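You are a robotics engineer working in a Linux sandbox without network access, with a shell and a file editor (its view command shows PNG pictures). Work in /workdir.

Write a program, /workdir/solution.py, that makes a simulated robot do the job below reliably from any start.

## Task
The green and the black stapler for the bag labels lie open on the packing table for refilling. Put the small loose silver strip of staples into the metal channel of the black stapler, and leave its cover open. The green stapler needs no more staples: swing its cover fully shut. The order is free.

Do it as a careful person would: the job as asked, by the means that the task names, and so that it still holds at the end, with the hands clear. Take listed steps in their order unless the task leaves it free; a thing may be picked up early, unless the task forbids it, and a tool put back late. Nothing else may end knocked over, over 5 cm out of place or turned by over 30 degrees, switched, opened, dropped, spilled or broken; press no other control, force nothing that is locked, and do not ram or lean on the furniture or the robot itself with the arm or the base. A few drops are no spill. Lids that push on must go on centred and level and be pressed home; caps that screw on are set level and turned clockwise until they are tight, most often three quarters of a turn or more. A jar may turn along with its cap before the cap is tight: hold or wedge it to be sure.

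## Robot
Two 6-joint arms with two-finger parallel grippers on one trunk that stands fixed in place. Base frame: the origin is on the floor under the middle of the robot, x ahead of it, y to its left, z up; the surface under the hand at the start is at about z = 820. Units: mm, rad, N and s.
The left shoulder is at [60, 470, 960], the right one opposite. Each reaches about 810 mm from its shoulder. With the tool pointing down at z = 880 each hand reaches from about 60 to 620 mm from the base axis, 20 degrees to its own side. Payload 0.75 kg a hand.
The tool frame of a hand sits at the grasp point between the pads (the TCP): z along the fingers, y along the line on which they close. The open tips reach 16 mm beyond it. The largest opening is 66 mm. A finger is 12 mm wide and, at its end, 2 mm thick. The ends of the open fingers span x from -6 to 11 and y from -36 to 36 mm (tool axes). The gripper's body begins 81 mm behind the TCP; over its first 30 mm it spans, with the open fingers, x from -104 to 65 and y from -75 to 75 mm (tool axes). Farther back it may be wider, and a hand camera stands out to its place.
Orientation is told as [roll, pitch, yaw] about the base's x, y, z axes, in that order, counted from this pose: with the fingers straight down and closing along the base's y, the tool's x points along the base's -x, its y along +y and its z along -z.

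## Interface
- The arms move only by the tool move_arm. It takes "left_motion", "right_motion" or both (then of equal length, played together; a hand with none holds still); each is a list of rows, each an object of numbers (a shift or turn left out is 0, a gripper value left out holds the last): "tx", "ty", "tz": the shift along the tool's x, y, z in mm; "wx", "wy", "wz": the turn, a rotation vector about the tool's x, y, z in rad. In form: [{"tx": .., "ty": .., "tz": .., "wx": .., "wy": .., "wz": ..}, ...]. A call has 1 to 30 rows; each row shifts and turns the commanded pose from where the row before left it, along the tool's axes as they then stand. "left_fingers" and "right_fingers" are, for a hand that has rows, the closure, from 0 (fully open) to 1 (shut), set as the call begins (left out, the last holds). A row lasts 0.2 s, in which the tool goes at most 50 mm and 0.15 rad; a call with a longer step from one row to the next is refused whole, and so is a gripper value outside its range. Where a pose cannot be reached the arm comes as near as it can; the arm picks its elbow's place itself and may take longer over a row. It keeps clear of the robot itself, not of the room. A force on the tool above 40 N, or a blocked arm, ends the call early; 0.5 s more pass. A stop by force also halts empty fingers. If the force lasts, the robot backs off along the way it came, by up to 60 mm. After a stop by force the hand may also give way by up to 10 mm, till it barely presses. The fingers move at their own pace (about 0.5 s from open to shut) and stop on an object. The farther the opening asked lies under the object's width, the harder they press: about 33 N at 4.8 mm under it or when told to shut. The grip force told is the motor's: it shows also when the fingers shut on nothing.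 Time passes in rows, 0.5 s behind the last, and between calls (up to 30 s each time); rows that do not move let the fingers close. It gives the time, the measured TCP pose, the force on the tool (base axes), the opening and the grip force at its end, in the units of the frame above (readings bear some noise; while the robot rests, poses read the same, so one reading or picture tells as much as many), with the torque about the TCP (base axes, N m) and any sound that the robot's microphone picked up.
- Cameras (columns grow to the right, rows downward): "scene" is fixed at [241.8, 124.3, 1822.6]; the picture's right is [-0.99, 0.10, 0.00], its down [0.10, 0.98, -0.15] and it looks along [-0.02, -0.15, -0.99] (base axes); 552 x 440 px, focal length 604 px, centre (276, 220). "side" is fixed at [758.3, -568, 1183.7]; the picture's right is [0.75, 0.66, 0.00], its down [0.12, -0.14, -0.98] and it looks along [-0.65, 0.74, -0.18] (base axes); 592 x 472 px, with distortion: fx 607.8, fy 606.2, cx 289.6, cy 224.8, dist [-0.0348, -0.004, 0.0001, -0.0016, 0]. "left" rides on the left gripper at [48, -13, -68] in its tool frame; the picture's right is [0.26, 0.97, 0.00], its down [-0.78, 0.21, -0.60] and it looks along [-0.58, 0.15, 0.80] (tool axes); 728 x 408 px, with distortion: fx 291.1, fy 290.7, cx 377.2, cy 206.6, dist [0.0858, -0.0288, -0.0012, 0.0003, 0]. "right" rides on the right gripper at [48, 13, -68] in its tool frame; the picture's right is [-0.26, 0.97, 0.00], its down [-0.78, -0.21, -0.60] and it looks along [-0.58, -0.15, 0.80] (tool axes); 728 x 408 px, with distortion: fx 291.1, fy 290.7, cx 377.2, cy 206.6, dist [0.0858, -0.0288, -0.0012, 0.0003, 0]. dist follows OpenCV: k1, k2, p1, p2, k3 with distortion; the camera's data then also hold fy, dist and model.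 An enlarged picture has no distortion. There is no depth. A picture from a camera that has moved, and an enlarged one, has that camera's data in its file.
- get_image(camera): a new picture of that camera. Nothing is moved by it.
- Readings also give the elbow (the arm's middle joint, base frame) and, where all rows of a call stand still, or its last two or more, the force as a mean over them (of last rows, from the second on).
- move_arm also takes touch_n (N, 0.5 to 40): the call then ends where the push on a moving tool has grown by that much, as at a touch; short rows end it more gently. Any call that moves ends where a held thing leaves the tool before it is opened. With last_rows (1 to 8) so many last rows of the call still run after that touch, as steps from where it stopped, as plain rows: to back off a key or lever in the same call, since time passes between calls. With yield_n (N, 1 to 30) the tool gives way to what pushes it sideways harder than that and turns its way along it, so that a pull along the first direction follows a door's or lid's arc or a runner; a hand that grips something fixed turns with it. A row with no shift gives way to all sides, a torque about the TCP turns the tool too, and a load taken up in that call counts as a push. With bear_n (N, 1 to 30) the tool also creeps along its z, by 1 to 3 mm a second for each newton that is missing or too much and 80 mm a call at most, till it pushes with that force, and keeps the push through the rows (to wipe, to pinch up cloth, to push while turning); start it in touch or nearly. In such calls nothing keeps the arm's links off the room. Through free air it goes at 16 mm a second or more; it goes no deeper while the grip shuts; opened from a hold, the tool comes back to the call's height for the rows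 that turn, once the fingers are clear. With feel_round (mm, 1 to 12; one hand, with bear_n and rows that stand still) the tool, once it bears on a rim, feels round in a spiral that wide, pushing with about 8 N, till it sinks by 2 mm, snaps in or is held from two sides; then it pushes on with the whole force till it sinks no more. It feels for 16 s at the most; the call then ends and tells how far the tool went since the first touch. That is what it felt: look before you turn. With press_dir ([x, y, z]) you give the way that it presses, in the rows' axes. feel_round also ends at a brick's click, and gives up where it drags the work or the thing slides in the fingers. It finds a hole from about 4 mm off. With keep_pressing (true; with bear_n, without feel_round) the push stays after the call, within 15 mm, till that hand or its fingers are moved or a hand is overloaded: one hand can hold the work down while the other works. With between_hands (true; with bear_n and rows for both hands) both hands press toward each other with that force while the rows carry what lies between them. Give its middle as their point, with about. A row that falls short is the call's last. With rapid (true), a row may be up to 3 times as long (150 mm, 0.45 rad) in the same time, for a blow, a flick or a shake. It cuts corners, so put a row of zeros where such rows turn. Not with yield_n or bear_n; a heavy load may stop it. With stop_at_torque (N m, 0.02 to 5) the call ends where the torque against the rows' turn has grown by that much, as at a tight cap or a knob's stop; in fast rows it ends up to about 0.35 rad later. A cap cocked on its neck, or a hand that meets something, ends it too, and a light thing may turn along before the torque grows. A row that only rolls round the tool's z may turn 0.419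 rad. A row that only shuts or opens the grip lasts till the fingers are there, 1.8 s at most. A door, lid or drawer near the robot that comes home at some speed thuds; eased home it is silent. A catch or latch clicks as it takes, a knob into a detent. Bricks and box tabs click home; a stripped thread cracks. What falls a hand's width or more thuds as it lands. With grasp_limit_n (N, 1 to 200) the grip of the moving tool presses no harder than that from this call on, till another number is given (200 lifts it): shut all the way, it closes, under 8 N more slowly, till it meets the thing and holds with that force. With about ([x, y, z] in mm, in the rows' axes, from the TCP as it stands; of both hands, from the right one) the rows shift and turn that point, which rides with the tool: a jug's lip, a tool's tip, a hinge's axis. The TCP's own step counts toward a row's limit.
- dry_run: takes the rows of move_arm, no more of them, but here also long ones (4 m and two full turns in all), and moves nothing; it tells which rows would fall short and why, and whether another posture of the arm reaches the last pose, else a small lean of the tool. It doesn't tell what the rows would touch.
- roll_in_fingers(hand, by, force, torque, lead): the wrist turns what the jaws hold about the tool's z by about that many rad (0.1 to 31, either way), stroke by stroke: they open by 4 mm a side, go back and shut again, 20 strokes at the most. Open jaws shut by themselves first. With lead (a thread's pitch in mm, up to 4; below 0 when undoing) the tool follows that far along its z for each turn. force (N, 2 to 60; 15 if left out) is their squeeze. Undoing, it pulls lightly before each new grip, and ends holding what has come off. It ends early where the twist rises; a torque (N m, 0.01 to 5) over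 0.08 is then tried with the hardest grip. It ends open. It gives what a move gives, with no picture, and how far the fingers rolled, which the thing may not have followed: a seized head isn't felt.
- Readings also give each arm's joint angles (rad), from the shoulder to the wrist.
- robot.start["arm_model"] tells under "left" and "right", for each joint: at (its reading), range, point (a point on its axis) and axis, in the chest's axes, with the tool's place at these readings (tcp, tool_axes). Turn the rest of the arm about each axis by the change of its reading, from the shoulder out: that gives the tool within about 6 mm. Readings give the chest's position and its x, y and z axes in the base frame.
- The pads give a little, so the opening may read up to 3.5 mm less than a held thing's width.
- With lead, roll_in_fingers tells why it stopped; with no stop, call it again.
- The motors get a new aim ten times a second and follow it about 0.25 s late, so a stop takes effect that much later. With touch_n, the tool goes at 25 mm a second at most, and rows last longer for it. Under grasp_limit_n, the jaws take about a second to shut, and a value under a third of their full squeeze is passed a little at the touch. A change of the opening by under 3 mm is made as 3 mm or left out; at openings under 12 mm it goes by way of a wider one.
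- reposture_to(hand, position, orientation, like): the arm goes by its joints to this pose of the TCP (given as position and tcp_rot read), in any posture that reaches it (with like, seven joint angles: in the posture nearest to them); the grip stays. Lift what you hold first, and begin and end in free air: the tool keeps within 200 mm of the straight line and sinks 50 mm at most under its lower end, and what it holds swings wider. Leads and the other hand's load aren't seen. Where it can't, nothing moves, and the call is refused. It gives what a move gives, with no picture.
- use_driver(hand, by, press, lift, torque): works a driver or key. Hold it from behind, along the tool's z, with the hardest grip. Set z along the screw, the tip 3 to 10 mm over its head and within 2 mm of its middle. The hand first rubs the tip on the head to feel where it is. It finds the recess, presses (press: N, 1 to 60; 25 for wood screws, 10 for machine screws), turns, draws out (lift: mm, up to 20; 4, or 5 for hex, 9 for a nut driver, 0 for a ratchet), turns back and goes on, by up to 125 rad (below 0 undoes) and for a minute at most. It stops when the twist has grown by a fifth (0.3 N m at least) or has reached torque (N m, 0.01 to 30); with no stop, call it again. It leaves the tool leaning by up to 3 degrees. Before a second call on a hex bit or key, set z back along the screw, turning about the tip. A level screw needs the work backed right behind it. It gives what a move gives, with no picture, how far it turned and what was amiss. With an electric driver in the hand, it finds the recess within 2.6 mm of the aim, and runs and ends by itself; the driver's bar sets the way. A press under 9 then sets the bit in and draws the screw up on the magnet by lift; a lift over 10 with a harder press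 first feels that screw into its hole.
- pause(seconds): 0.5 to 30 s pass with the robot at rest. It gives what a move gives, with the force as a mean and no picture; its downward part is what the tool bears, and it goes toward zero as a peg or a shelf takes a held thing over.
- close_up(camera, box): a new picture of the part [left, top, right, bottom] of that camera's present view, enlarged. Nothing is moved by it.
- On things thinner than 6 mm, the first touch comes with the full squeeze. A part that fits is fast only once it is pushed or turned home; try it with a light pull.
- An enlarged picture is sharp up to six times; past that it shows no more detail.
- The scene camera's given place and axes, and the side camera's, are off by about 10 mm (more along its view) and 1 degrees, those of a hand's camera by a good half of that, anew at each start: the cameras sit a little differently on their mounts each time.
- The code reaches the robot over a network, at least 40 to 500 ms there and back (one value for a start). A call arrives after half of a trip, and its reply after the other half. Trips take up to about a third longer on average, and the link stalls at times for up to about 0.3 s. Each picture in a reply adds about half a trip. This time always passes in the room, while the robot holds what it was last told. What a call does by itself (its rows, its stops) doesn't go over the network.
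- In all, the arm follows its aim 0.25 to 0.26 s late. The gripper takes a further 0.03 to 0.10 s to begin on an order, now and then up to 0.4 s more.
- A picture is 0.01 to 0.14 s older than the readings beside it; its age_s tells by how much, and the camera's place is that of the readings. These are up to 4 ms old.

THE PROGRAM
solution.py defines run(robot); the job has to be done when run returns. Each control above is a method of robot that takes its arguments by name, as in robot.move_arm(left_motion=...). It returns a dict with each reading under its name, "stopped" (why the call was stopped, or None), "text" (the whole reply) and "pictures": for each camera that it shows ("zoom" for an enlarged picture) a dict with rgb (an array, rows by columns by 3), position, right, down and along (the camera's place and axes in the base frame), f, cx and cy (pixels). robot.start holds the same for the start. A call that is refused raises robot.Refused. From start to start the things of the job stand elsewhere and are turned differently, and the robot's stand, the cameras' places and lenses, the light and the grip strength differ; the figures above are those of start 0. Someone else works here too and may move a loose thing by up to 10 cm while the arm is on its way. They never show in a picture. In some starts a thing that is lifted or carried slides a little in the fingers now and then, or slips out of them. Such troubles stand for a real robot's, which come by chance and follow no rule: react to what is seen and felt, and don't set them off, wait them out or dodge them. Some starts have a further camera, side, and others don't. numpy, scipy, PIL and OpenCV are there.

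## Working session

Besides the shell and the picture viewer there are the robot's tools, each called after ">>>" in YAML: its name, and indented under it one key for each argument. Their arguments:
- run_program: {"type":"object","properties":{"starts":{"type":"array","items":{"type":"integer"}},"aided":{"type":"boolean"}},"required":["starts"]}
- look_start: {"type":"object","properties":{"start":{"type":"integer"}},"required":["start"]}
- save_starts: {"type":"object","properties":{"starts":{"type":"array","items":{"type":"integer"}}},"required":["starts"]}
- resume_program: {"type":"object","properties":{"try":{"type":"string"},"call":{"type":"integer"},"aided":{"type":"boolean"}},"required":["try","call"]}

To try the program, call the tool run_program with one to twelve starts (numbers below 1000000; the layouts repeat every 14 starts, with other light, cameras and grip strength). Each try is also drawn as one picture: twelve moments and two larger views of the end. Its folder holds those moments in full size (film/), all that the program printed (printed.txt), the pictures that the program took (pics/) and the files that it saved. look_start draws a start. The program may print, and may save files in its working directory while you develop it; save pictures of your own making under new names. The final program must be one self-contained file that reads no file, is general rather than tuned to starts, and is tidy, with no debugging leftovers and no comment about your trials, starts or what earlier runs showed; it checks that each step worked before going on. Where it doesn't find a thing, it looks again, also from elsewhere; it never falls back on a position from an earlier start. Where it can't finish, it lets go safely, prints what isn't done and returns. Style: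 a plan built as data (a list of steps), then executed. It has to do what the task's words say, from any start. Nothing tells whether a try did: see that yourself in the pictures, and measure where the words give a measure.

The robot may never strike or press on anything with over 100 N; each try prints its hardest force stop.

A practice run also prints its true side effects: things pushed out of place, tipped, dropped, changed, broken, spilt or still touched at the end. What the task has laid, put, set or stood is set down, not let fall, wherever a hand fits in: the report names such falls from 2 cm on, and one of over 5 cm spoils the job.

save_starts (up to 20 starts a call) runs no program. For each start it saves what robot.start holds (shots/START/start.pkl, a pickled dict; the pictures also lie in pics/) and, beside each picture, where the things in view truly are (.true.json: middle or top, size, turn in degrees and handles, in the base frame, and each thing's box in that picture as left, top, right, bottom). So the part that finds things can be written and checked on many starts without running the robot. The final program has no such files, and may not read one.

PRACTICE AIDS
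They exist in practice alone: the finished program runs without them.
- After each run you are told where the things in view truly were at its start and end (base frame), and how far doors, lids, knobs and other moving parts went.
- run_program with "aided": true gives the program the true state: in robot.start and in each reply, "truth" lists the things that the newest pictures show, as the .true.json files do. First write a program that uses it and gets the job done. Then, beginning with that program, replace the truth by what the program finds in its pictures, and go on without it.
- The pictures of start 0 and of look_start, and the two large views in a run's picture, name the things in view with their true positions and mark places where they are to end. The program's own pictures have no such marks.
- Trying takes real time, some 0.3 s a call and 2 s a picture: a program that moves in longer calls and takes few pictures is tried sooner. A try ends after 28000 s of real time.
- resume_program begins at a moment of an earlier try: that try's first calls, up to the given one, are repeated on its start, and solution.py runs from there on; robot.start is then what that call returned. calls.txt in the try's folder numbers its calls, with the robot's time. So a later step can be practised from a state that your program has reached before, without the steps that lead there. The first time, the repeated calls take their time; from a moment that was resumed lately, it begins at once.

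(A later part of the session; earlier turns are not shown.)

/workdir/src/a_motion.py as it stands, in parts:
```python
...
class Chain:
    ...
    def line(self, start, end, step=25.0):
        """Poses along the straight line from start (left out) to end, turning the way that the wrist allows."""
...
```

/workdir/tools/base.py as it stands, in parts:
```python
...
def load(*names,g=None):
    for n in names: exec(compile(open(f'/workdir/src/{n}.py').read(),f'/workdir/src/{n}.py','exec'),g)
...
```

```bash
cd /workdir && cat src/a_motion.py src/b_view.py
```

```text
"""Shuts the green stapler and puts the loose strip of staples into the black one.

The scene camera shows roughly where the things lie. The hands' cameras then fit simple models to their edges, which
gives each thing's place together with the error of the hand's readings. The right hand pinches the green cover and
swings it shut in two grips. The left hand takes the strip by its sides, after turning it onto its legs if need be, and
lowers it into the channel. The plan is at the end of the file.

Lengths are in mm and angles in rad; a pose is a 4 x 4 matrix.
"""
from collections import namedtuple
from itertools import product

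import numpy as np
import cv2
from scipy import ndimage
from scipy.optimize import least_squares
from scipy.spatial.transform import Rotation


class Setback(Exception):
    """A step didn't work; the message tells what was noticed."""


def require(condition, complaint):
    if not condition:
        raise Setback(complaint)


X, Y, Z = np.eye(3)
TOOL_DOWN = np.diag([-1.0, 1.0, -1.0])


def turn(vector):
    return cv2.Rodrigues(np.asarray(vector, float))[0]


def turn_of(matrix):
    return Rotation.from_matrix(matrix[:3, :3]).as_rotvec()


def wrapped(angle, period=2 * np.pi):
    return (angle + period / 2) % period - period / 2


def pose(position=(0, 0, 0), axes=np.eye(3)):
    result = np.eye(4)
    result[:3, :3], result[:3, 3] = axes, position
    return result


def inverse(frame):
    return pose(-frame[:3, :3].T @ frame[:3, 3], frame[:3, :3].T)


def carry(frame, points):
    return np.asarray(points, float) @ frame[:3, :3].T + frame[:3, 3]


def about(point, vector):
    """The motion that turns about a point by a rotation vector."""
    return pose(point) @ pose(axes=turn(vector)) @ pose(-np.asarray(point))


def raised(frame, height):
    return pose(Z * height) @ frame


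def backed(frame, distance):
    """The hand's pose drawn back along its fingers."""
    return frame @ pose(-Z * distance)


def tool_pose(position, yaw, lean=0.0, roll=0.0):
    """Fingers down, turned by yaw, their tips leaning ahead (away from the camera) by lean and to the left by roll."""
    return pose(position, turn(Z * yaw) @ turn(X * roll) @ turn(-Y * lean) @ TOOL_DOWN)


def between(start, end, step=25.0, angle=0.09):
    """Evenly spaced poses from start (left out) to end."""
    shift = end[:3, 3] - start[:3, 3]
    spin = turn_of(inverse(start) @ end)
    count = int(max(1, np.ceil(np.linalg.norm(shift) / step), np.ceil(np.linalg.norm(spin) / angle)))
    return [pose(start[:3, 3] + shift * k, start[:3, :3] @ turn(spin * k))
            for k in np.arange(1, count + 1) / count]


JOINTS = [0, 1, 3, 4, 5, 6]
TIP = pose(Z * 16)      # Hand poses are those of the point between the fingertips, this far beyond the TCP.
# By how much the aim of each joint leads its reading while it falls, and while it grows.
USUAL_LAG = np.array([[-2.5, -40, -13, -2, -3, -4], [2.5, -2, 2, 2, 3, 4]]) * 1e-3


class Chain:
    """Forward and inverse kinematics of one arm."""

    def __init__(self, start, side):
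        model = start["arm_model"][side]
        chest = pose(start["chest position"], np.array(start["chest axes"]).T)
        self.zero = np.array(model["at"])[JOINTS]
        self.range = np.array(model["range"])[JOINTS]
        self.points = carry(chest, np.array(model["point"])[JOINTS])
        axes = np.array(model["axis"])[JOINTS] @ chest[:3, :3].T
        self.axes = axes / np.linalg.norm(axes, axis=1, keepdims=True)
        self.tool = chest @ pose(model["tcp"], Rotation.from_matrix(np.array(model["tool_axes"]).T).as_matrix()) @ TIP

    def forward(self, angles):
        """The tool's pose and its Jacobian."""
        frame, points, axes = np.eye(4), [], []
        for point, axis, angle in zip(self.points, self.axes, angles - self.zero):
            points.append(carry(frame, point))
            axes.append(frame[:3, :3] @ axis)
            spin = turn(axis * angle)
            frame = frame @ pose(point - spin @ point, spin)
        frame = frame @ self.tool
        return frame, np.vstack([np.cross(axes, frame[:3, 3] - np.array(points)).T, np.array(axes).T])

    def solve(self, goal, angles):
        """The joint angles near the given ones that reach the goal, and by how much they miss it."""
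        angles, weight = np.array(angles, float), np.array([1, 1, 1, 200, 200, 200.0])
        for _ in range(40):
            frame, jacobian = self.forward(angles)
            miss = weight * np.r_[goal[:3, 3] - frame[:3, 3], cv2.Rodrigues(goal[:3, :3] @ frame[:3, :3].T)[0].ravel()]
            if np.linalg.norm(miss) < 0.005:
                break
            jacobian = jacobian * weight[:, None]
            step = np.linalg.solve(jacobian.T @ jacobian + 9 * np.eye(6), jacobian.T @ miss)
            angles += step * min(1.0, 0.4 / np.abs(step).max())
            angles[2] = max(angles[2], 0.25)
        return angles, np.linalg.norm(miss)

    def allows(self, angles, margin=0.0):
        return ((angles > self.range[:, 0] + margin) & (angles < self.range[:, 1] - margin)).all()

    def posture(self, goal):
        """The joint angles that reach the goal in the arm's usual posture; None if there are none."""
        angles, present, wanted = self.zero.copy(), self.tool[:3, 0], goal[:3, 0]
        angles[5] += np.arctan2(np.cross(present, wanted) @ self.axes[5], present @ wanted)
        angles, miss = self.solve(goal, angles)
        angles[5] = wrapped(angles[5])
        return angles if miss < 1 and self.allows(angles, 0.08) else None

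    def ease(self, goal):
        """How far the elbow is bent at that pose (a nearly straight arm can't tell forces); 0 if it is out of reach."""
        angles = self.posture(goal)
        return 0.0 if angles is None else angles[2]

    def line(self, start, end, step=25.0):
        """Poses along the straight line from start (left out) to end, turning the way that the wrist allows."""
        first, last = self.posture(start), self.posture(end)
        if first is None or last is None or abs(last[5] - first[5]) < 2:
            return between(start, end, step)
        middle = pose((start[:3, 3] + end[:3, 3]) / 2, self.forward((first + last) / 2)[0][:3, :3])
        return between(start, middle, step) + between(middle, end, step)


class Arm:
    """Moves one arm so that its readings follow a path, allowing for the friction in each joint."""

    def __init__(self, robot, side):
        self.robot, self.side = robot, side
        self.chain = Chain(robot.start, side)
        self.lag = USUAL_LAG.copy()
        self.clicked = False
        self.read(robot.start)
        self.lose_command()

    def read(self, reply):
        get = lambda name: reply[f"{self.side}_{name}"]
        self.reply, self.opening = reply, get("opening")
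        self.pose = pose(get("position"), Rotation.from_euler("xyz", get("tcp_rot")).as_matrix() @ TOOL_DOWN) @ TIP
        self.angles = self.chain.solve(self.pose, np.array(get("joint angles"))[JOINTS])[0]
        self.clicked |= "click" in reply["text"]

    def lose_command(self):
        """At the start and after a stop, the commanded pose is known only roughly."""
        self.command, self.aim, self.exact = self.pose, self.angles.copy(), False

    def regain_command(self):
        """Commands an absolute pose, in free air, so that the commanded pose is known exactly again."""
        if not self.exact:
            aim = self.angles + self.lag.mean(0)
            goal = self.chain.forward(aim)[0]
            euler = Rotation.from_matrix(goal[:3, :3] @ TOOL_DOWN).as_euler("xyz")
            self.read(self.robot.reposture_to(hand=self.side, position=(goal @ inverse(TIP))[:3, 3].tolist(),
                                              orientation=euler.tolist(), like=np.insert(aim, 2, 0.0).tolist()))
            self.command, self.aim, self.exact = goal, aim, True

    def send(self, aims, **options):
        """Commands the poses of these joint angles, one row each or more."""
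        rows, last = [], self.command
        for aim in aims:
            for frame in between(last, self.chain.forward(aim)[0], 46.0, 0.145):
                step = TIP @ inverse(last) @ frame @ inverse(TIP)
                rows.append(dict(zip(("tx", "ty", "tz", "wx", "wy", "wz"), map(float, np.r_[step[:3, 3], turn_of(step)]))))
                last = frame
        for first in range(0, len(rows), 30):
            self.read(self.robot.move_arm(**{f"{self.side}_motion": rows[first:first + 30]}, **options))
            if self.reply["stopped"]:
                self.lose_command()
                raise Setback(f"the {self.side} arm was {self.reply['stopped'].split(';')[0]}")
        self.command, self.aim = last, aims[-1]

    def learn(self, directions, gain):
        """Updates the lags of the joints that have just been driven in these directions."""
        for joint in np.flatnonzero(directions):
            side = int(directions[joint] > 0)
            surprise = np.clip(self.aim[joint] - self.angles[joint] - self.lag[side, joint], -0.02, 0.02)
            self.lag[:, joint] += gain * surprise * np.where(np.arange(2) == side, 1.0, 0.4)
        leeway = np.array([4, 22, 12, 6, 6, 6]) * 1e-3
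        self.lag = np.clip(self.lag, USUAL_LAG - leeway, USUAL_LAG + leeway)

    def follow(self, path):
        """Takes the tool through the poses of the path."""
        angles = self.angles
        lag, aims, run = self.aim - angles, [], np.zeros(6)
        for frame in path:
            goal, miss = self.chain.solve(frame, angles)
            step = goal - angles
            require(miss < 1 and self.chain.allows(goal) and np.abs(step).max() < 0.6 and goal[2] > min(0.5, angles[2]),
                    f"the {self.side} arm can't reach there")
            change = (np.where(step > 0, self.lag[1], self.lag[0]) - lag) * np.clip(np.abs(step) / 0.002, 0, 1)
            if not aims and np.abs(change).max() > 0.012:
                aims.append(angles + lag + 0.7 * change)
            lag = lag + change
            run = np.where(step * run >= 0, run + step, step)
            aims.append(goal + lag)
            angles = goal
        self.send(aims + aims[-1:] * 2)
        self.learn(run * (np.abs(run) > 0.01), 0.5)

    def go(self, goal, step=25.0):
        self.follow(self.chain.line(self.pose, goal, step))

    def resting(self):
        """An aim at which no joint creeps."""
        middle, play = self.lag.mean(0), 0.2 * np.abs(self.lag[1] - self.lag[0]) + 0.001
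        return self.angles + np.clip(self.aim - self.angles, middle - play, middle + play)

    def nudge(self, goal, tolerance):
        """One small shift toward the goal, by the three big joints only, as those of the wrist stick and slip."""
        weights = goal[:3, :3].T / np.asarray(tolerance)[:, None]
        slopes = np.vstack([weights @ self.chain.forward(self.angles)[1][:3, :3], np.diag([30.0, 100, 200])])
        step = np.r_[np.linalg.lstsq(slopes, np.r_[weights @ (goal - self.pose)[:3, 3], 0, 0, 0], rcond=None)[0], 0, 0, 0]
        step[np.abs(step) < [0.0003, 0.001, 0.0015, 1, 1, 1]] = 0
        aim = np.where(step == 0, self.resting(), self.angles + 0.85 * step + np.where(step > 0, self.lag[1], self.lag[0]))
        self.send([aim] * 4)
        self.learn(step, 0.35)

    def settle(self, goal, tolerance, tries=8):
        """Goes to the goal, and corrects till the readings are within the tolerances along the tool's axes.

        If it doesn't get there, something may be in the way: it stops pushing and forgets the lags learnt meanwhile."""
        lag = self.lag.copy()
        for _ in range(tries):
            miss = inverse(goal) @ self.pose
            if np.linalg.norm(miss[:3, 3]) > 7 or np.linalg.norm(turn_of(miss)) > 0.022:
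                self.go(goal)
            elif (np.abs(miss[:3, 3]) > tolerance).any():
                self.nudge(goal, tolerance)
            else:
                return
        self.lag = lag
        self.send([self.resting()])

    def touch_down(self, depth):
        """Lowers the tool in small steps, that deep at most, till it stays behind because something bears it."""
        self.go(raised(self.pose, -3))
        heights = [self.pose[2, 3]]
        for lowered in np.arange(1.5, depth, 1.5):
            self.send([self.chain.solve(raised(self.command, -1.5), self.aim)[0]] * 2)
            heights.append(self.pose[2, 3])
            sunk = heights[0] - heights[-1]
            if lowered - sunk > 7 or (sunk > 2 and np.ptp(heights[-3:]) < 0.8):
                return self.send([self.resting()])
        raise Setback(f"the {self.side} hand doesn't meet the table")

    def grip(self, opening, **options):
        """Sets the fingers to this opening with the arm at rest, and waits till they are there or stand still."""
        options[f"{self.side}_fingers"] = float(np.clip(1 - opening / 66.0, 0, 1))
        self.send([self.resting()], **options)
        before = np.inf
        while abs(self.opening - opening) > 2 and abs(self.opening - before) > 0.5:
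            before = self.opening
            self.read(self.robot.pause(seconds=0.5))


TABLE = 820.0
STEP, LINE, GREY_RIM, GREEN_RIM = range(4)      # Kinds of edge: any step, a glint, outlines against the wood.
RANDOM = np.random.default_rng(0)


class View:
    """An undistorted picture with the pose of its camera (x right, y down, z along the view)."""

    def __init__(self, picture):
        self.f, self.centre = picture["f"], np.array([picture["cx"], picture["cy"]]) - 0.5
        self.rgb, self.free = picture["rgb"], np.ones(picture["rgb"].shape[:2], np.float32)
        if picture.get("dist") is not None:
            lens = lambda fy: np.array([[self.f, 0, self.centre[0]], [0, fy, self.centre[1]], [0, 0, 1]])
            dist = np.array(picture["dist"], float)
            self.rgb, self.free = (cv2.undistort(image, lens(picture["fy"]), dist, None, lens(self.f))
                                   for image in (self.rgb, self.free))
        axes = np.column_stack([picture["right"], picture["down"], picture["along"]])
        self.frame = pose(picture["position"], Rotation.from_matrix(axes).as_matrix())
        self.size = np.array(self.rgb.shape[1::-1])
        self.soft = cv2.GaussianBlur(self.rgb.astype(np.float32), (0, 0), 0.7) + 8

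    def pixels(self, points, frame=None):
        """Where points appear, with the camera at its own pose or at the given one."""
        local = carry(inverse(self.frame if frame is None else frame), points)
        return local[..., :2] / np.maximum(local[..., 2:], 1.0) * self.f + self.centre

    def hide(self, points, frame, margin):
        """Marks what a convex body with these corners covers as not to be used."""
        hull = cv2.convexHull(np.clip(self.pixels(points, frame), -2e4, 2e4).astype(np.int32))
        cv2.fillConvexPoly(self.free, hull, 0)
        cv2.polylines(self.free, [hull], True, 0, 2 * int(margin) + 1)


def sample(image, pixels, outside=0.0):
    """The image's values at any array of pixel positions."""
    flat = np.asarray(pixels, np.float32).reshape(-1, 2)
    padded = np.zeros((-(-len(flat) // 1024) * 1024, 2), np.float32)
    padded[:len(flat)] = np.clip(flat, -1e4, 1e4)
    values = cv2.remap(image, padded.reshape(-1, 1024, 2), None, cv2.INTER_LINEAR,
                       borderMode=cv2.BORDER_CONSTANT, borderValue=(outside,) * 4)
    return values.reshape(-1, *image.shape[2:])[:len(flat)].reshape(np.shape(pixels)[:-1] + image.shape[2:])


def block(xs, ys, zs):
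    """All points that have one of the given values in each coordinate."""
    return np.stack(np.meshgrid(xs, ys, zs, indexing="ij"), -1).reshape(-1, 3).astype(float)


def split(edges, length):
    """Cuts edges (pairs of points) into pieces of about that length."""
    pieces = []
    for start, end in np.asarray(edges, float):
        knots = np.linspace(start + (end - start) * 0.04, end - (end - start) * 0.04,
                            max(1, round(np.linalg.norm(end - start) / length)) + 1)
        pieces += zip(knots[:-1], knots[1:])
    return np.array(pieces).reshape(-1, 2, 3)


def outline(view, corners, frame):
    """The pairs of a convex body's corners that form its outline, each with the outside on the side of its normal."""
    order = cv2.convexHull(view.pixels(corners, frame).astype(np.float32), clockwise=True, returnPoints=False).ravel()
    return np.stack([order, np.roll(order, -1)], 1)


def covered(corners, pixels):
    """Which of the pixels lie within the convex hull of the corner pixels."""
    hull = cv2.convexHull(corners.astype(np.float32))
    return np.array([cv2.pointPolygonTest(hull, (float(x), float(y)), False) > 0 for x, y in pixels], bool)


def across(ends):
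    """Unit normals of image segments."""
    run = ends[..., 1, :] - ends[..., 0, :]
    return run[..., ::-1] * [-1, 1] / np.maximum(np.linalg.norm(run, axis=-1, keepdims=True), 1e-6)


def misses(ends, pixels):
    """Signed distances of pixels from the lines through image segments."""
    return ((pixels - ends[:, 0]) * across(ends)).sum(-1)


def edge_profiles(view, ends, kinds, reach):
    """For each image segment the strength of its kind of edge at each half pixel across it (NaN where it is hidden)."""
    shifts = np.arange(-2 * reach - 4, 2 * reach + 5) / 2
    along = ends[:, None, 0] + np.linspace(0.05, 0.95, 12)[:, None] * (ends[:, None, 1] - ends[:, None, 0])
    grid = along[:, :, None] + shifts[:, None] * across(ends)[:, None, None]
    colours = sample(view.soft, grid, 8.0).mean(1)
    colours /= colours.mean(1, keepdims=True)
    at = lambda values, offset: values[:, 4 + offset:values.shape[1] - 4 + offset]
    steps, light = at(colours, 1) - at(colours, -1), colours.mean(-1)
    brighter, warmer = steps.mean(-1), steps @ [2, 0, -2]
    strength = np.choose(kinds[:, None], [
        np.hypot(brighter, warmer),
        np.maximum(at(light, 0) - np.maximum(at(light, -4), at(light, 4)), 0),
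        np.hypot(0.5 * brighter, np.maximum(warmer, 0)),
        np.maximum(steps @ [1, -2, 1], 0)])
    seen = sample(view.free, grid).min(1) > 0.99
    return shifts[4:-4], np.where(at(seen, -4) & at(seen, 4), strength, np.nan)


def find_edges(view, ends, kinds, reach):
    """The clearest edge near each image segment: a pixel on it, its weight, and whether the segment is in sight."""
    shifts, strength = edge_profiles(view, ends, kinds, int(np.ceil(2 * reach)) + 1)
    peak = (strength[:, 1:-1] > strength[:, :-2]) & (strength[:, 1:-1] >= strength[:, 2:])
    merit = np.where(peak, np.sqrt(strength[:, 1:-1]) * np.exp(-0.5 * (shifts[1:-1] / reach) ** 2), 0)
    best, rows, found = merit.argmax(1) + 1, np.arange(len(ends)), peak.any(1)
    before, top, after = (np.where(found, strength[rows, best + k], 0) for k in (-1, 0, 1))
    shift = shifts[best] + 0.25 * (before - after) / np.minimum(before - 2 * top + after, -1e-9)
    weight = np.clip((top - 0.02) / 0.05, 0, 1)
    return ends.mean(1) + shift[:, None] * across(ends), weight, ~np.isnan(strength[:, len(shifts) // 2])


class Belief:
    """A Gaussian estimate of some parameters."""

    def __init__(self, mean, cov):
        self.mean = np.array(mean, float)
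        self.cov = np.diag(np.square(cov)).astype(float) if np.ndim(cov) == 1 else cov
        self.root = np.linalg.cholesky(self.cov)

    def loosened(self, spread):
        return Belief(self.mean, self.cov + np.diag(np.square(spread)))

    def measured(self, residuals, guess=None):
        """The estimate after a measurement whose residuals are in standard deviations."""
        start = np.zeros(len(self.mean)) if guess is None else np.linalg.solve(self.root, guess - self.mean)
        fit = least_squares(lambda z: np.r_[z, residuals(self.mean + self.root @ z)], start, method="lm", max_nfev=400)
        return Belief(self.mean + self.root @ fit.x, self.root @ np.linalg.inv(fit.jac.T @ fit.jac) @ self.root.T)


def search_edges(view, belief, place, kinds, guess, spread):
    """The parameters within spread standard deviations of the guess that put most of the segments on edges."""
    ends = place(guess)
    slopes = np.array([misses(ends, place(guess + 0.02 * column).mean(1)) / 0.02 for column in belief.root.T])
    width = np.linalg.norm(slopes, axis=0) * spread
    reach = int(np.clip(3 * width.max(), 4, 120))
    strength = edge_profiles(view, ends, kinds, reach)[1]
    merit = np.where(np.isnan(strength), 0.15, np.minimum(strength / 0.12, 1.5) ** 0.8)
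    offset, rows = np.linalg.solve(belief.root, guess - belief.mean), np.arange(len(ends))
    cloud = RANDOM.normal(0, spread, (12000, len(guess)))
    metric = slopes @ slopes.T / len(ends)
    for blur in np.geomspace(max(np.median(width) / 4, 1.0), 0.6, 7):
        smooth = ndimage.gaussian_filter1d(ndimage.maximum_filter1d(merit, 2 * int(blur) + 1, axis=1), 1.5 * blur, axis=1)
        index = np.clip(np.rint(2 * (cloud @ slopes + reach)).astype(int), 0, 4 * reach)
        score = smooth[rows, index].sum(1) * 60 / len(ends) - 0.25 * ((cloud + offset) ** 2).sum(1)
        best = cloud[np.argsort(-score)[:150]]
        precision = metric * len(guess) / blur ** 2 + np.eye(len(guess)) / (0.4 * spread) ** 2
        jitter = np.linalg.cholesky(np.linalg.inv(precision))
        cloud = np.vstack([best, np.repeat(best, 30, 0) + RANDOM.normal(size=(4500, len(guess))) @ jitter.T])
    return guess + belief.root @ best[0]


def match_edges(view, belief, place, kinds, noise):
    """Fits the image segments place(parameters) to the picture, each good to noise pixels.

    Gives the new estimate and, for each segment, how well it lies on an edge (0 to 1; NaN where it is hidden)."""
    guess = belief.mean
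    for spread in (1.0, 0.3):
        guess = search_edges(view, belief, place, kinds, guess, spread)
    for reach in (2.0, 1.2):
        pixels, weight, _ = find_edges(view, place(guess), kinds, reach * max(noise, 1.0))

        def residuals(x):
            miss = misses(place(x), pixels) / noise
            return 0.6 * weight * miss / (1 + miss ** 2) ** 0.25

        result = belief.measured(residuals, guess)
        guess = result.mean
    pixels, weight, seen = find_edges(view, place(guess), kinds, max(noise, 1.0))
    return result, np.where(seen, weight * (np.abs(misses(place(guess), pixels)) < 1 + noise), np.nan)
```

```bash
cd /workdir && cat src/d_hand.py; cat tools/rect.py tools/dev.sh tools/build.sh tools/sum.sh; cat src/dev.py; ls runs | tail -5; ls
```

```text
FINGER_END = np.array([[5, 0, 0], [5, 1.5, 0], [-5, 0, 0], [-5, 1.5, 0]])
FINGER_RISE = np.array([[0.21, 0.107, -1], [0.2, 0.45, -1], [-0.34, 0.09, -1], [-0.34, 0.45, -1]])
# Corners (x, distance from the middle in y, height over the tips) of the parts behind the fingers.
HAND_BOXES = np.array([
    [[-22, 0, 85], [22, 77, 115]],
    [[-37, 0, 100], [37, 45, 240]],
    [[20, 0, 80], [68, 28, 112]],
    [[-114, 0, 103], [-30, 27, 152]]])


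def fingers(opening, length):
    """The corners of the last part of each finger, in the hand's frame."""
    corners = np.vstack([FINGER_END, FINGER_END + FINGER_RISE * length]) + Y * opening / 2
    return corners * [1, -1, 1], corners


def adjusted(frame, error):
    """The frame shifted by error[:3] and turned about its origin by error[3:6], both in its parent's axes."""
    return pose(frame[:3, 3] + error[:3], turn(error[3:6]) @ frame[:3, :3])


def fit_fingers(view, belief, mount, opening):
    """Refines the estimate of how the camera sits on the hand by the outline of the fingers."""
    pieces = []
    for corners in fingers(opening, 24):
        pairs = outline(view, corners, adjusted(mount, belief.mean))
        pieces += list(split(corners[pairs[pairs.min(1) < 4]], 3))
    pieces = np.array(pieces)
    return match_edges(view, belief, lambda x: view.pixels(pieces, adjusted(mount, x)), np.full(len(pieces), GREY_RIM), 0.7)


def clearance(points, frame, opening):
    """How far the nearest of the points lies from a hand at that pose (0 or less inside it)."""
    local = carry(inverse(frame), points)
    x, y, height = local[:, 0], np.abs(local[:, 1]), -local[:, 2]
    rise = np.minimum(height, 60)
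    finger = np.max([-height, height - 90, (x - 5 - 0.35 * rise) / 1.06, (-5 - 0.37 * rise - x) / 1.06,
                     (y - opening / 2 - 1.5 - 0.45 * rise) / 1.1], 0)
    spots = np.stack([x, y, height], 1)[:, None]
    outside = np.maximum(np.maximum(HAND_BOXES[:, 0] - spots, spots - HAND_BOXES[:, 1]), 0)
    return min(finger.min(), np.linalg.norm(outside, axis=-1).min())


class Hand(Arm):
    """An arm with its camera."""

    def __init__(self, robot, side):
        super().__init__(robot, side)
        self.nominal = inverse(self.pose) @ View(robot.start["pictures"][side]).frame
        self.mount, self.calibrated = self.nominal, False
        self.lens = View(robot.start["pictures"][side])
        self.error, self.doubt = np.zeros(6), 0.06

    def look(self, points=None, margin=10.0, masked=True):
        """A picture from the hand's camera, enlarged to the points (in the hand's frame) if there are any."""
        if points is None:
            view = View(self.robot.get_image(camera=self.side)["pictures"][self.side])
        else:
            pixels, size = self.lens.pixels(points, self.mount), self.lens.size
            low, high = np.clip(pixels.min(0) - margin, 0, size), np.clip(pixels.max(0) + margin, 0, size)
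            half = size / 2 * np.clip(((high - low) / size).max(), 1 / 6, 1)
            middle = np.clip((low + high) / 2, half, size - half)
            box = np.rint(np.r_[middle - half, middle + half]).astype(int).tolist()
            view = View(self.robot.close_up(camera=self.side, box=box)["pictures"]["zoom"])
        view.hand = view.frame @ inverse(self.nominal)
        if masked:
            for corners in fingers(self.opening, 55):
                view.hide(corners, self.mount, 1.2 * view.f / self.lens.f + 1)
        return view

    def calibrate(self):
        """Finds how the camera sits on the hand from pictures of the fingers at two openings."""
        belief, good = Belief(np.zeros(6), [5.5] * 3 + [0.008] * 3), True
        for opening in (66.0, 12.0):
            self.grip(opening)
            view = self.look(np.vstack(fingers(opening, 8)), 50, masked=False)
            belief, support = fit_fingers(view, belief, self.nominal, self.opening)
            good &= np.nansum(support) > 0.6 * len(support)
        if good:
            self.mount, self.calibrated = adjusted(self.nominal, belief.mean), True

    def eased(self, frame, point, bend=1.1):
        """The pose, swung about the point toward the shoulder as far as it takes to keep the elbow well bent."""
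        axis = np.cross(point - self.chain.points[0], Z)
        for angle in np.arange(0, 0.8, 0.04):
            swung = about(point, axis * angle / np.linalg.norm(axis)) @ frame
            if self.chain.ease(swung) > bend:
                break
        return swung

    def aimed(self, point, yaw, distance):
        """A pose from which the camera sees the point, above the fingertips, at that distance."""
        frame = tool_pose((0, 0, 0), yaw)
        ray = X * 25 - self.mount[:3, 3]
        frame[:3, 3] = point - carry(frame, self.mount[:3, 3] + ray * distance / np.linalg.norm(ray))
        return self.eased(frame, point)

    def bearing(self, point):
        """The direction from the shoulder to the point."""
        return np.arctan2(*(point - self.chain.points[0])[1::-1])


class Track:
    """Where a thing lies, estimated together with the error of the pose that the hand reads near it.

    The estimate holds the error's shift and turn, then the thing's parameters."""

    def __init__(self, hand, thing, params):
        self.hand, self.thing, self.seen_from = hand, thing, None
        self.belief = Belief(np.r_[hand.error, params], np.r_[[6] * 3, [hand.doubt] * 3, 100, 100, 1, thing.coarse[3:]])

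    @property
    def params(self):
        return self.belief.mean[6:]

    @property
    def frame(self):
        return lying(*self.params[:3])

    def true(self, read):
        return adjusted(read, self.belief.mean)

    def read(self, true):
        return adjusted(true, -self.belief.mean)

    def loosen(self, spread):
        """Allows for a move of the thing by about that much in each parameter."""
        self.belief = self.belief.loosened(np.r_[np.zeros(6), spread])

    def look(self, points, margin):
        """A picture enlarged to these points of the thing, with a margin in mm."""
        points = carry(inverse(self.true(self.hand.pose)) @ self.frame, points)
        return self.hand.look(points, margin * self.hand.lens.f / np.linalg.norm(points.mean(0) - self.hand.mount[:3, 3]))

    def camera(self, view, x):
        """The camera's pose in the thing's frame."""
        return inverse(lying(*x[6:9])) @ adjusted(view.hand, x) @ self.hand.mount

    def advance(self, view):
        """Allows for the change of the hand's error since the last picture."""
        if self.seen_from is not None:
            way = np.linalg.norm(view.hand[:3, 3] - self.seen_from[:3, 3])
            angle = np.linalg.norm(turn_of(inverse(self.seen_from) @ view.hand))
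            shift, spin = 0.3 + 0.02 * way + 8 * angle, 0.002 + 0.0001 * way + 0.02 * angle
            self.belief = self.belief.loosened(np.r_[[shift] * 3, [spin] * 3, np.zeros(len(self.params))])
        self.seen_from = view.hand
        view.frame = self.true(view.hand) @ self.hand.mount

    def locate(self, view, low, high):
        """Places the thing roughly, by its colours, between these bounds of its parameters; False if it isn't there."""
        self.advance(view)
        params, score = spot(view, self.thing, low, high)
        if score < self.thing.least_score:
            return False
        marks = self.thing.marks
        seen = view.pixels(carry(lying(*params[:3]), marks))
        size = view.f / np.linalg.norm(lying(*params[:3])[:3, 3] - view.frame[:3, 3]) * self.thing.coarse[0]
        cov = self.belief.cov.copy()
        cov[6:], cov[:, 6:] = 0, 0
        cov[6:, 6:] = np.diag(np.square(np.r_[100, 100, 1, 2 * self.thing.coarse[3:]]))
        self.belief = Belief(np.r_[self.belief.mean[:6], params], cov).measured(
            lambda x: (view.pixels(marks, self.camera(view, x)) - seen).ravel() / size)
        self.loosen(1.5 * self.thing.coarse)
        return True

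    def confirm(self, view):
        """Whether the edges of the thing just located are there. From afar they don't make its place any surer."""
        rough, found = self.belief, self.match(view)
        self.belief = Belief((self.belief.mean + rough.mean) / 2, rough.cov)
        return found

    def fit(self, view, thing):
        """The estimate that the picture gives if it shows this thing, and the share of the thing's edges that it shows."""
        camera = self.camera(view, self.belief.mean)
        pieces, kinds = thing.edges(view, camera, self.params)
        if len(kinds) < 8:
            return self.belief, 0.0
        noise = np.hypot(0.4, thing.slack * view.f / np.linalg.norm(camera[:3, 3] - thing.anchor))
        place = lambda x: view.pixels(pieces(x[6:]), self.camera(view, x))
        belief, support = match_edges(view, self.belief, place, kinds, noise)
        support = support[np.isfinite(support) & (kinds != LINE)]
        return belief, support.sum() / max(len(support), 12)

    def match(self, view):
        """Fits the thing's edges to the picture; False, and nothing learnt, if they aren't there at the table's height."""
        self.advance(view)
        belief, support = self.fit(view, self.thing)
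        if support < self.thing.least_support or abs(belief.mean[2]) > 22:
            return False
        self.belief = belief
        view.frame = self.true(view.hand) @ self.hand.mount
        if np.sqrt(np.diag(belief.cov)[3:6]).max() < 0.025:
            self.hand.error, self.hand.doubt = belief.mean[:6] * [0, 0, 1, 1, 1, 1], 0.03
        return True
from pr import *
import json
from PIL import Image
def rectified(view, frame):
    pts = hinged(block(np.arange(24, 100, 0.25), np.arange(-8, 8.01, 0.25), [Stapler.FLOOR + Strip.HEIGHT]), Stapler.RISE)
    return np.log(sample(view.soft, view.pixels(carry(frame, pts)), 8.0).mean(-1)).reshape(-1, 65)
def pic(path):
    j=json.load(open(path[:-4]+'.json')); j=j.get('camera',j) if 'position' not in j else j; j['rgb']=np.array(Image.open(path).convert('RGB')); return j
def refit(path, xy):
    v=View(pic(path)); v.hand=v.frame.copy(); h=H(); h.mount=np.eye(4); h.error=np.zeros(6); h.doubt=0.04
    t=Track(h,BLACK_STAPLER,np.r_[xy,-np.pi/4,Stapler.OPEN,Stapler.RISE]); best=None
    for k in range(6):
        t.belief=Belief(np.r_[np.zeros(6),xy,-np.pi/4,Stapler.OPEN,Stapler.RISE],[10,10,8,.04,.04,.05,3,3,.02,.02,.002]); t.seen_from=None
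        b,s=t.fit(v,BLACK_STAPLER)
        if best is None or s>best[1]: best=b,s
    t.belief=best[0]; v.frame=t.true(v.hand); return v,t.frame,best[1]
def final_run(run,last,xy):
    d=f'/workdir/runs/{run}/pics/'; zs=sorted(glob.glob(d+'*_zoom.png')); out=[]
    for n in last:
        p=np.array(pic(d+f'{n}_zoom.png')['position']); same=[z for z in zs if np.linalg.norm(np.array(pic(z)['position'])-p)<7]
        row=[]
        for z in (same[0],same[1],same[-1]):
            v,f,s=refit(z,xy); row.append(rectified(v,f)); print(z[-12:],round(s,2),end=' ')
        out.append(row)
    print(); return out
def dev_run(run):
    L=entries(run); txt=open(f'/workdir/runs/{run}/dev.txt').read().split('\n'); groups=[]
    for i,l in enumerate(txt):
        if l.startswith('> inspect_channel'): groups.append([])
        if l.startswith('  end '):
            k=i-1
            while 'b ok' not in txt[k]: k-=1
            e=L[int(txt[k].split()[0][:-1])]; groups[-1].append(rectified(view_of(e),lying(*e['post'][0][6:9])))
    groups=[g[-2:] for g in groups if len(g)>=2]
    return [[g[k] for g in groups] for k in (0,1)]
if __name__=='__main__':
    D={'60':final_run('032_start60',(279,281),(330,80)),'66':final_run('032_start66',(290,292),(380,-20))}
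    for d in sorted(glob.glob('/workdir/runs/026*')+glob.glob('/workdir/runs/03[01]*')+glob.glob('/workdir/runs/025*')): D[d[-2:]]=dev_run(d.split('/')[-1])
    pickle.dump(D,open('/tmp/rect.pkl','wb'))
    cols=[]
    for k in ('60','66','48','53','54','44','38'):
        tiles=[]
        for row in D[k]:
            m=np.median(row[0][:,20:45])
            for im in (row[0],row[-1]): tiles.append(np.clip(128+(im-m)*110,0,255))
            tiles.append(np.clip(128+(row[-1]-row[0])*200,0,255))
        t=np.hstack(tiles).astype(np.uint8); cv2.putText(t,k,(2,300),0,0.6,255,2); cols.append(np.pad(t,((0,6),(0,10))))
    cols.append(cols[0]*0)
    cv2.imwrite('/workdir/view/m.png',np.vstack([np.hstack(cols[:4]),np.hstack(cols[4:])]))
#!/bin/bash
cd /workdir; tools/build.sh src/a_motion.py src/b_view.py src/c_things.py src/d_hand.py src/e_job.py src/f_plan.py src/dev.py "$@"
#!/bin/bash
cd /workdir; cat "$@" > solution.py; python3 -m py_compile solution.py && rm -rf __pycache__
#!/bin/bash
# short account of dev logs: sum.sh RUN
for d in /workdir/runs/$1_*; do echo "== $(basename $d)"; grep -h "SETBACK\|STOP\|unsettled\|release\|FAIL\|way_up [uw]\|    !\|calibrate False" $d/dev.txt | grep -v "heard: click" | cut -c1-120; grep -h "  end " $d/dev.txt | tail -2 | tr -d '\n'; echo; grep -h "g ok\|likeness\|strayed" $d/dev.txt | awk '/likeness/{l=$2; next} /strayed/{printf "[like %s strayed %s] ", l, $2; next} {if($3<0.75) printf "%s ", $3}'; echo; done


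import pickle, os
np.set_printoptions(precision=1, suppress=True, linewidth=250)
LOG = []; TRUTH = {}
def note(*a):
    with open('dev.txt', 'a') as f: print(*a, file=f)
def show(a, tag, goal=None):
    s = f"{tag} t={a.reply['clock']} p={a.pose[:3,3]} F={np.linalg.norm(a.reply[a.side+'_contact_force']):.0f} op={a.opening} elbow={a.angles[2]:.2f} lag={np.round((a.aim-a.angles)*1000).astype(int)}"
    if goal is not None: s += f" err={a.pose[:3,3]-goal[:3,3]} {turn_of(a.pose@inverse(goal))*1000}"
    extra = [l for l in a.reply['text'].split('\n') if not l.startswith(('left', 'right', 'chest', 'clock'))]
    note(s, a.reply['stopped'] or '', ' | '.join(extra)[:200])
def keep(view, tag, **more):
    LOG.append(dict(tag=f'{len(LOG)}{tag}', f=view.f, centre=view.centre, rgb=view.rgb, free=view.free > 0.99, frame=view.frame, hand=getattr(view, 'hand', None), **more))
    with open('log.pkl', 'ab') as f: pickle.dump(LOG[-1], f)
    return LOG[-1]['tag']
def wrap(cls, name):
    def deco(fn):
        inner = getattr(cls, name)
        f = lambda self, *a, **k: fn(inner, self, *a, **k)
        f.__name__ = name; setattr(cls, name, f)
    return deco
WAY = {STRIP: 's', SIDEWAYS_STRIP: 'w', UPTURNED_STRIP: 'u', BLACK_STAPLER: 'b', GREEN_STAPLER: 'g'}
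_match_edges = match_edges; LAST = {}
def match_edges(view, belief, place, kinds, noise):
    b, s = _match_edges(view, belief, place, kinds, noise); LAST['e'] = (place(b.mean), s, kinds); return b, s
@wrap(Track, 'fit')
def _(inner, self, view, thing):
    LAST['e'] = (np.zeros((0, 2, 2)), np.zeros(0), np.zeros(0))
    b, s = inner(self, view, thing); self.fits = getattr(self, 'fits', {}); self.fits[thing] = (s, LAST['e']); return b, s
@wrap(Track, 'match')
def _(inner, self, view):
    prior, seen = self.belief, self.seen_from; self.fits = {}
    ok = inner(self, view); h = self.hand; last = self.fits[self.thing][1]
    tag = keep(view, WAY[self.thing], ends=last[0], support=last[1], kinds=last[2], prior=(prior.mean.copy(), prior.cov), seen=seen,
               post=(self.belief.mean.copy(), self.belief.cov), mount=h.mount, opening=h.opening, thing=self.thing.name, ok=ok, angles=h.angles)
    rel = inverse(self.frame) @ self.true(view.hand)
    before = inverse(lying(*prior.mean[6:9])) @ adjusted(view.hand, prior.mean)
    sup = '/'.join(f'{s:.2f}' for s, _ in self.fits.values())
    note(f"  {tag} {'ok' if ok else 'FAIL'} {sup} z{view.f/291:.1f} tip={rel[:3,3]} d={rel[:3,3]-before[:3,3]} e={self.belief.mean[2]:.1f} {np.degrees(self.belief.mean[3:6])} p={self.params[:2].round()} {np.degrees(self.params[2:])}")
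    return ok
_spot = spot
def spot(view, thing, low, high):
    p, s = _spot(view, thing, low, high)
    note(f"  spot {WAY[thing]} {s:.2f} {p[:2].round()}", keep(view, 'x') if s < thing.least_score else ''); return p, s
_way_up = way_up
def way_up(track, view):
    track.fits = {}; r = _way_up(track, view); note('  way_up', WAY[r], [round(s, 2) for s, _ in track.fits.values()]); return r
_strip_end = strip_end
def strip_end(view, frame):
    r = _strip_end(view, frame); note(f'  end {r.max():.2f} at {33.6 + 0.2 * r.argmax():.1f}'); return r
_green_part = green_part; HELD = []
def green_part(view):
    r = _green_part(view); HELD.append(r); note(f'  likeness {(r & HELD[0]).sum() / max((r | HELD[0]).sum(), 1):.2f}', keep(view, 'p')); return r
@wrap(Job, 'swing_cover')
def _(inner, self):
    HELD.clear(); inner(self)
@wrap(Job, 'review_cover')
def _(inner, self):
    inner(self); note(f'  strayed {self.strayed():.0f}', self.tracks[GREEN_STAPLER].params[:2] - self.home.belief.mean[6:8])
@wrap(Hand, 'calibrate')
def _(inner, self):
    inner(self); note('  calibrate', self.calibrated, self.mount[:3, 3] - self.nominal[:3, 3])
@wrap(Arm, 'send')
def _(inner, self, *a, **k):
    try: inner(self, *a, **k)
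    except Setback:
        show(self, '    STOP'); raise
    F = np.linalg.norm(self.reply[self.side + '_contact_force'])
    if F > 30 or 'heard' in self.reply['text']: show(self, '    !')
@wrap(Arm, 'touch_down')
def _(inner, self, depth):
    zs = []; send = self.send
    def spy(*a, **k):
        send(*a, **k); zs.append((round(self.pose[2, 3], 1), round(self.reply[self.side + '_contact_force'][2])))
    self.send = spy; z0 = self.pose[2, 3]
    try: inner(self, depth)
    finally:
        del self.send; note('  touch', round(z0, 1), ' '.join(f'{z}/{f}' for z, f in zs))
@wrap(Arm, 'settle')
def _(inner, self, goal, tolerance):
    inner(self, goal, tolerance); miss = (inverse(goal) @ self.pose)[:3, 3]
    if (np.abs(miss) > tolerance).any(): note('  unsettled', miss, tolerance)
def held_pic(J, tag):
    hand = J.left
    note('  ', keep(hand.look(carry(inverse(holding(J.hold)), STRIP.body()), 12), tag, mount=hand.mount, hold=J.hold, opening=hand.opening), J.hold * [1, 1, 57.3], hand.opening)
@wrap(Job, 'take_strip')
def _(inner, self, way):
    note('  way', way and np.degrees(way)); inner(self, way); held_pic(self, 'held')
@wrap(Job, 'release')
def _(inner, self):
    hand = self.left; held_pic(self, 'last')
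    rel = lambda: (inverse(self.seat(self.hold if self.hold is not None else hold)) @ self.tracks[BLACK_STAPLER].true(hand.pose))
    hold = self.hold; a = rel(); inner(self); b = rel()
    if np.linalg.norm(a[:3, 3]) < 15: note('  release', a[:3, 3].round(2).tolist(), np.degrees(turn_of(a)), b[:3, 3].round(2).tolist())
for _name in ('survey', 'pinch_cover', 'swing_cover', 'inspect_channel', 'find_strip', 'pick_strip', 'carry_strip', 'insert_strip', 'let_go', 'overview', 'tumble_strip', 'set_down'):
    def _make(name, inner):
        def f(self, *a):
            note('>', name, self.left.reply['clock'], self.right.reply['clock'])
            try: return inner(self, *a)
            except Setback as e: note('SETBACK', name, e); raise
        f.__name__ = name; return f
    setattr(Job, _name, _make(_name, getattr(Job, _name)))
032_start62
032_start63
032_start64
032_start65
032_start66
old
pics
runs
shots
solution.py
src
start0
tools
view
```

```bash
cd /workdir/tools && cat > prof.py <<'E'
import pickle, numpy as np
from scipy import ndimage
np.set_printoptions(precision=2, suppress=True, linewidth=220)
D=pickle.load(open('/tmp/rect.pkl','rb'))
s=np.arange(24,100,0.25); cols=np.arange(-8,8.01,0.25)
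sel=[np.argmin(abs(cols-c)) for c in np.linspace(-3.2,3.2,9)]
def ends(im):
    L=im[:,sel].copy(); L[L<=np.log(8.01)]=np.nan
    st=np.nan_to_num(L[5:]-L[:-5])
    return ndimage.maximum_filter1d(st,5,axis=0).min(1)
for k,rows in D.items():
    out=[]
    for row in rows:
        for im in (row[0],row[-1]):
            e=ends(im); ss=s[:-5]+0.6
            lo=(ss>27)&(ss<33.5); hi=(ss>=33.5)&(ss<85)
            cover=s[np.argmax((im[:,sel]>np.log(8.01)).all(1))]
            out.append(f"[{e[lo].max():.2f}@{ss[lo][e[lo].argmax()]:.1f} {e[hi].max():.2f}@{ss[hi][e[hi].argmax()]:.1f} c{cover:.0f}]")
    print(k,*out)
import matplotlib
E
python3 prof.py 2>&1 | tail -25
```

```text
60 [0.38@28.4 0.03@42.9 c24] [0.57@30.9 0.02@37.1 c24] [0.26@28.4 0.03@54.4 c24] [0.18@30.6 0.04@60.4 c25]
66 [0.25@27.4 0.02@56.9 c24] [0.69@31.6 0.02@67.3 c24] [0.00@27.1 0.05@43.1 c33] [0.35@30.4 0.03@48.6 c30]
17 [0.02@32.6 0.02@53.4 c24] [0.14@27.4 0.79@34.9 c24] [0.46@27.9 0.04@40.6 c24] [0.28@28.1 0.58@35.1 c24]
35 [0.43@27.4 0.03@40.4 c24] [0.32@27.4 1.25@57.6 c24] [0.00@27.1 0.05@46.4 c44] [0.00@27.1 1.06@57.9 c45]
36 [0.19@27.4 0.02@37.4 c24] [0.18@27.4 1.09@53.1 c24] [0.00@27.1 0.04@47.9 c46] [0.00@27.1 0.99@53.6 c47]
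37 [0.19@27.4 0.03@36.1 c24] [0.27@27.6 0.87@53.4 c24] [0.01@31.6 0.04@67.1 c27] [0.07@28.6 0.40@53.6 c28]
38 [0.16@27.4 0.02@37.6 c24] [0.28@27.1 0.86@53.1 c24] [0.00@27.1 0.04@42.1 c39] [0.00@27.1 0.79@52.9 c38]
43 [0.38@27.4 0.03@35.1 c24] [0.11@29.4 1.13@53.6 c24] [0.01@32.1 0.03@57.4 c32] [0.00@27.1 1.22@53.4 c35]
44 [0.20@28.1 0.02@77.8 c24] [0.37@27.4 0.70@46.4 c24] [0.07@28.4 0.04@59.4 c24] [0.06@28.4 0.46@46.9 c28]
46 [0.05@30.4 0.04@66.3 c24] [0.39@27.1 0.72@43.1 c24] [0.00@27.1 0.03@74.8 c34] [0.00@27.1 0.36@43.6 c33]
47 [0.30@27.1 0.03@37.9 c24] [0.46@27.4 0.96@56.1 c24] [0.33@28.1 0.05@49.9 c24] [0.28@28.4 0.78@56.4 c24]
48 [0.03@33.4 0.03@38.1 c24] [0.29@27.1 0.72@57.4 c24] [0.42@28.4 0.04@66.6 c28] [0.01@31.6 0.69@58.1 c30]
53 [0.22@30.1 0.02@50.6 c24] [0.37@27.4 0.79@53.1 c24] [0.00@27.1 0.03@50.4 c33] [0.00@27.1 0.50@53.1 c37]
54 [0.11@28.6 0.03@81.1 c24] [0.12@30.6 0.36@39.4 c24] [0.00@27.1 0.05@66.8 c36] [0.00@27.1 0.35@39.1 c38]
49 [0.08@29.6 0.04@60.1 c24] [0.07@29.6 1.28@40.6 c24] [0.00@27.1 0.06@39.6 c36] [0.00@27.1 1.27@40.4 c36]
50 [0.20@27.4 0.03@69.8 c24] [0.06@27.4 1.10@53.9 c24] [0.00@27.1 0.04@39.6 c36] [0.00@27.1 1.14@54.1 c38]
55 [0.46@28.1 0.03@54.9 c24] [0.59@27.9 0.89@54.1 c24] [0.00@27.1 0.05@61.1 c33] [0.00@27.1 0.48@54.6 c39]
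56 [0.38@27.1 0.04@33.6 c24] [0.18@27.6 0.60@48.9 c24] [0.00@27.1 0.05@68.1 c34] [0.00@27.1 0.27@49.1 c34]
59 [0.49@27.1 0.03@34.9 c24] [0.30@27.1 0.71@53.1 c24] [0.00@27.1 0.04@52.4 c31] [0.11@28.4 0.85@53.6 c28]
Traceback (most recent call last):
  File "/workdir/tools/prof.py", line 20, in <module>
    import matplotlib
ModuleNotFoundError: No module named 'matplotlib'
```

```bash
cd /workdir/tools && cat > prof2.py <<'E'
import pickle, numpy as np, cv2
D=pickle.load(open('/tmp/rect.pkl','rb'))
s=np.arange(24,100,0.25)
tiles=[]
for k in ('60','66','53','44','55','59','54','17'):
    t=[]
    for row in D[k]:
        m=np.median(row[0][40:150,20:45])
        for im in (row[0],row[-1]):
            t.append(cv2.resize(np.clip(128+(im[:150]-m)*110,0,255).astype(np.uint8),None,fx=1.5,fy=2.5,interpolation=cv2.INTER_CUBIC))
    t=np.hstack(t); cv2.putText(t,k,(2,360),0,0.6,255,2)
    for ss in (30,35,40,55): cv2.line(t,(0,int((ss-24)*10)),(8,int((ss-24)*10)),255)
    tiles.append(np.pad(t,((0,6),(0,10))))
cv2.imwrite('/workdir/view/m.png',np.vstack([np.hstack(tiles[:4]),np.hstack(tiles[4:])]))
E
python3 prof2.py
```

```text
(no output)
```

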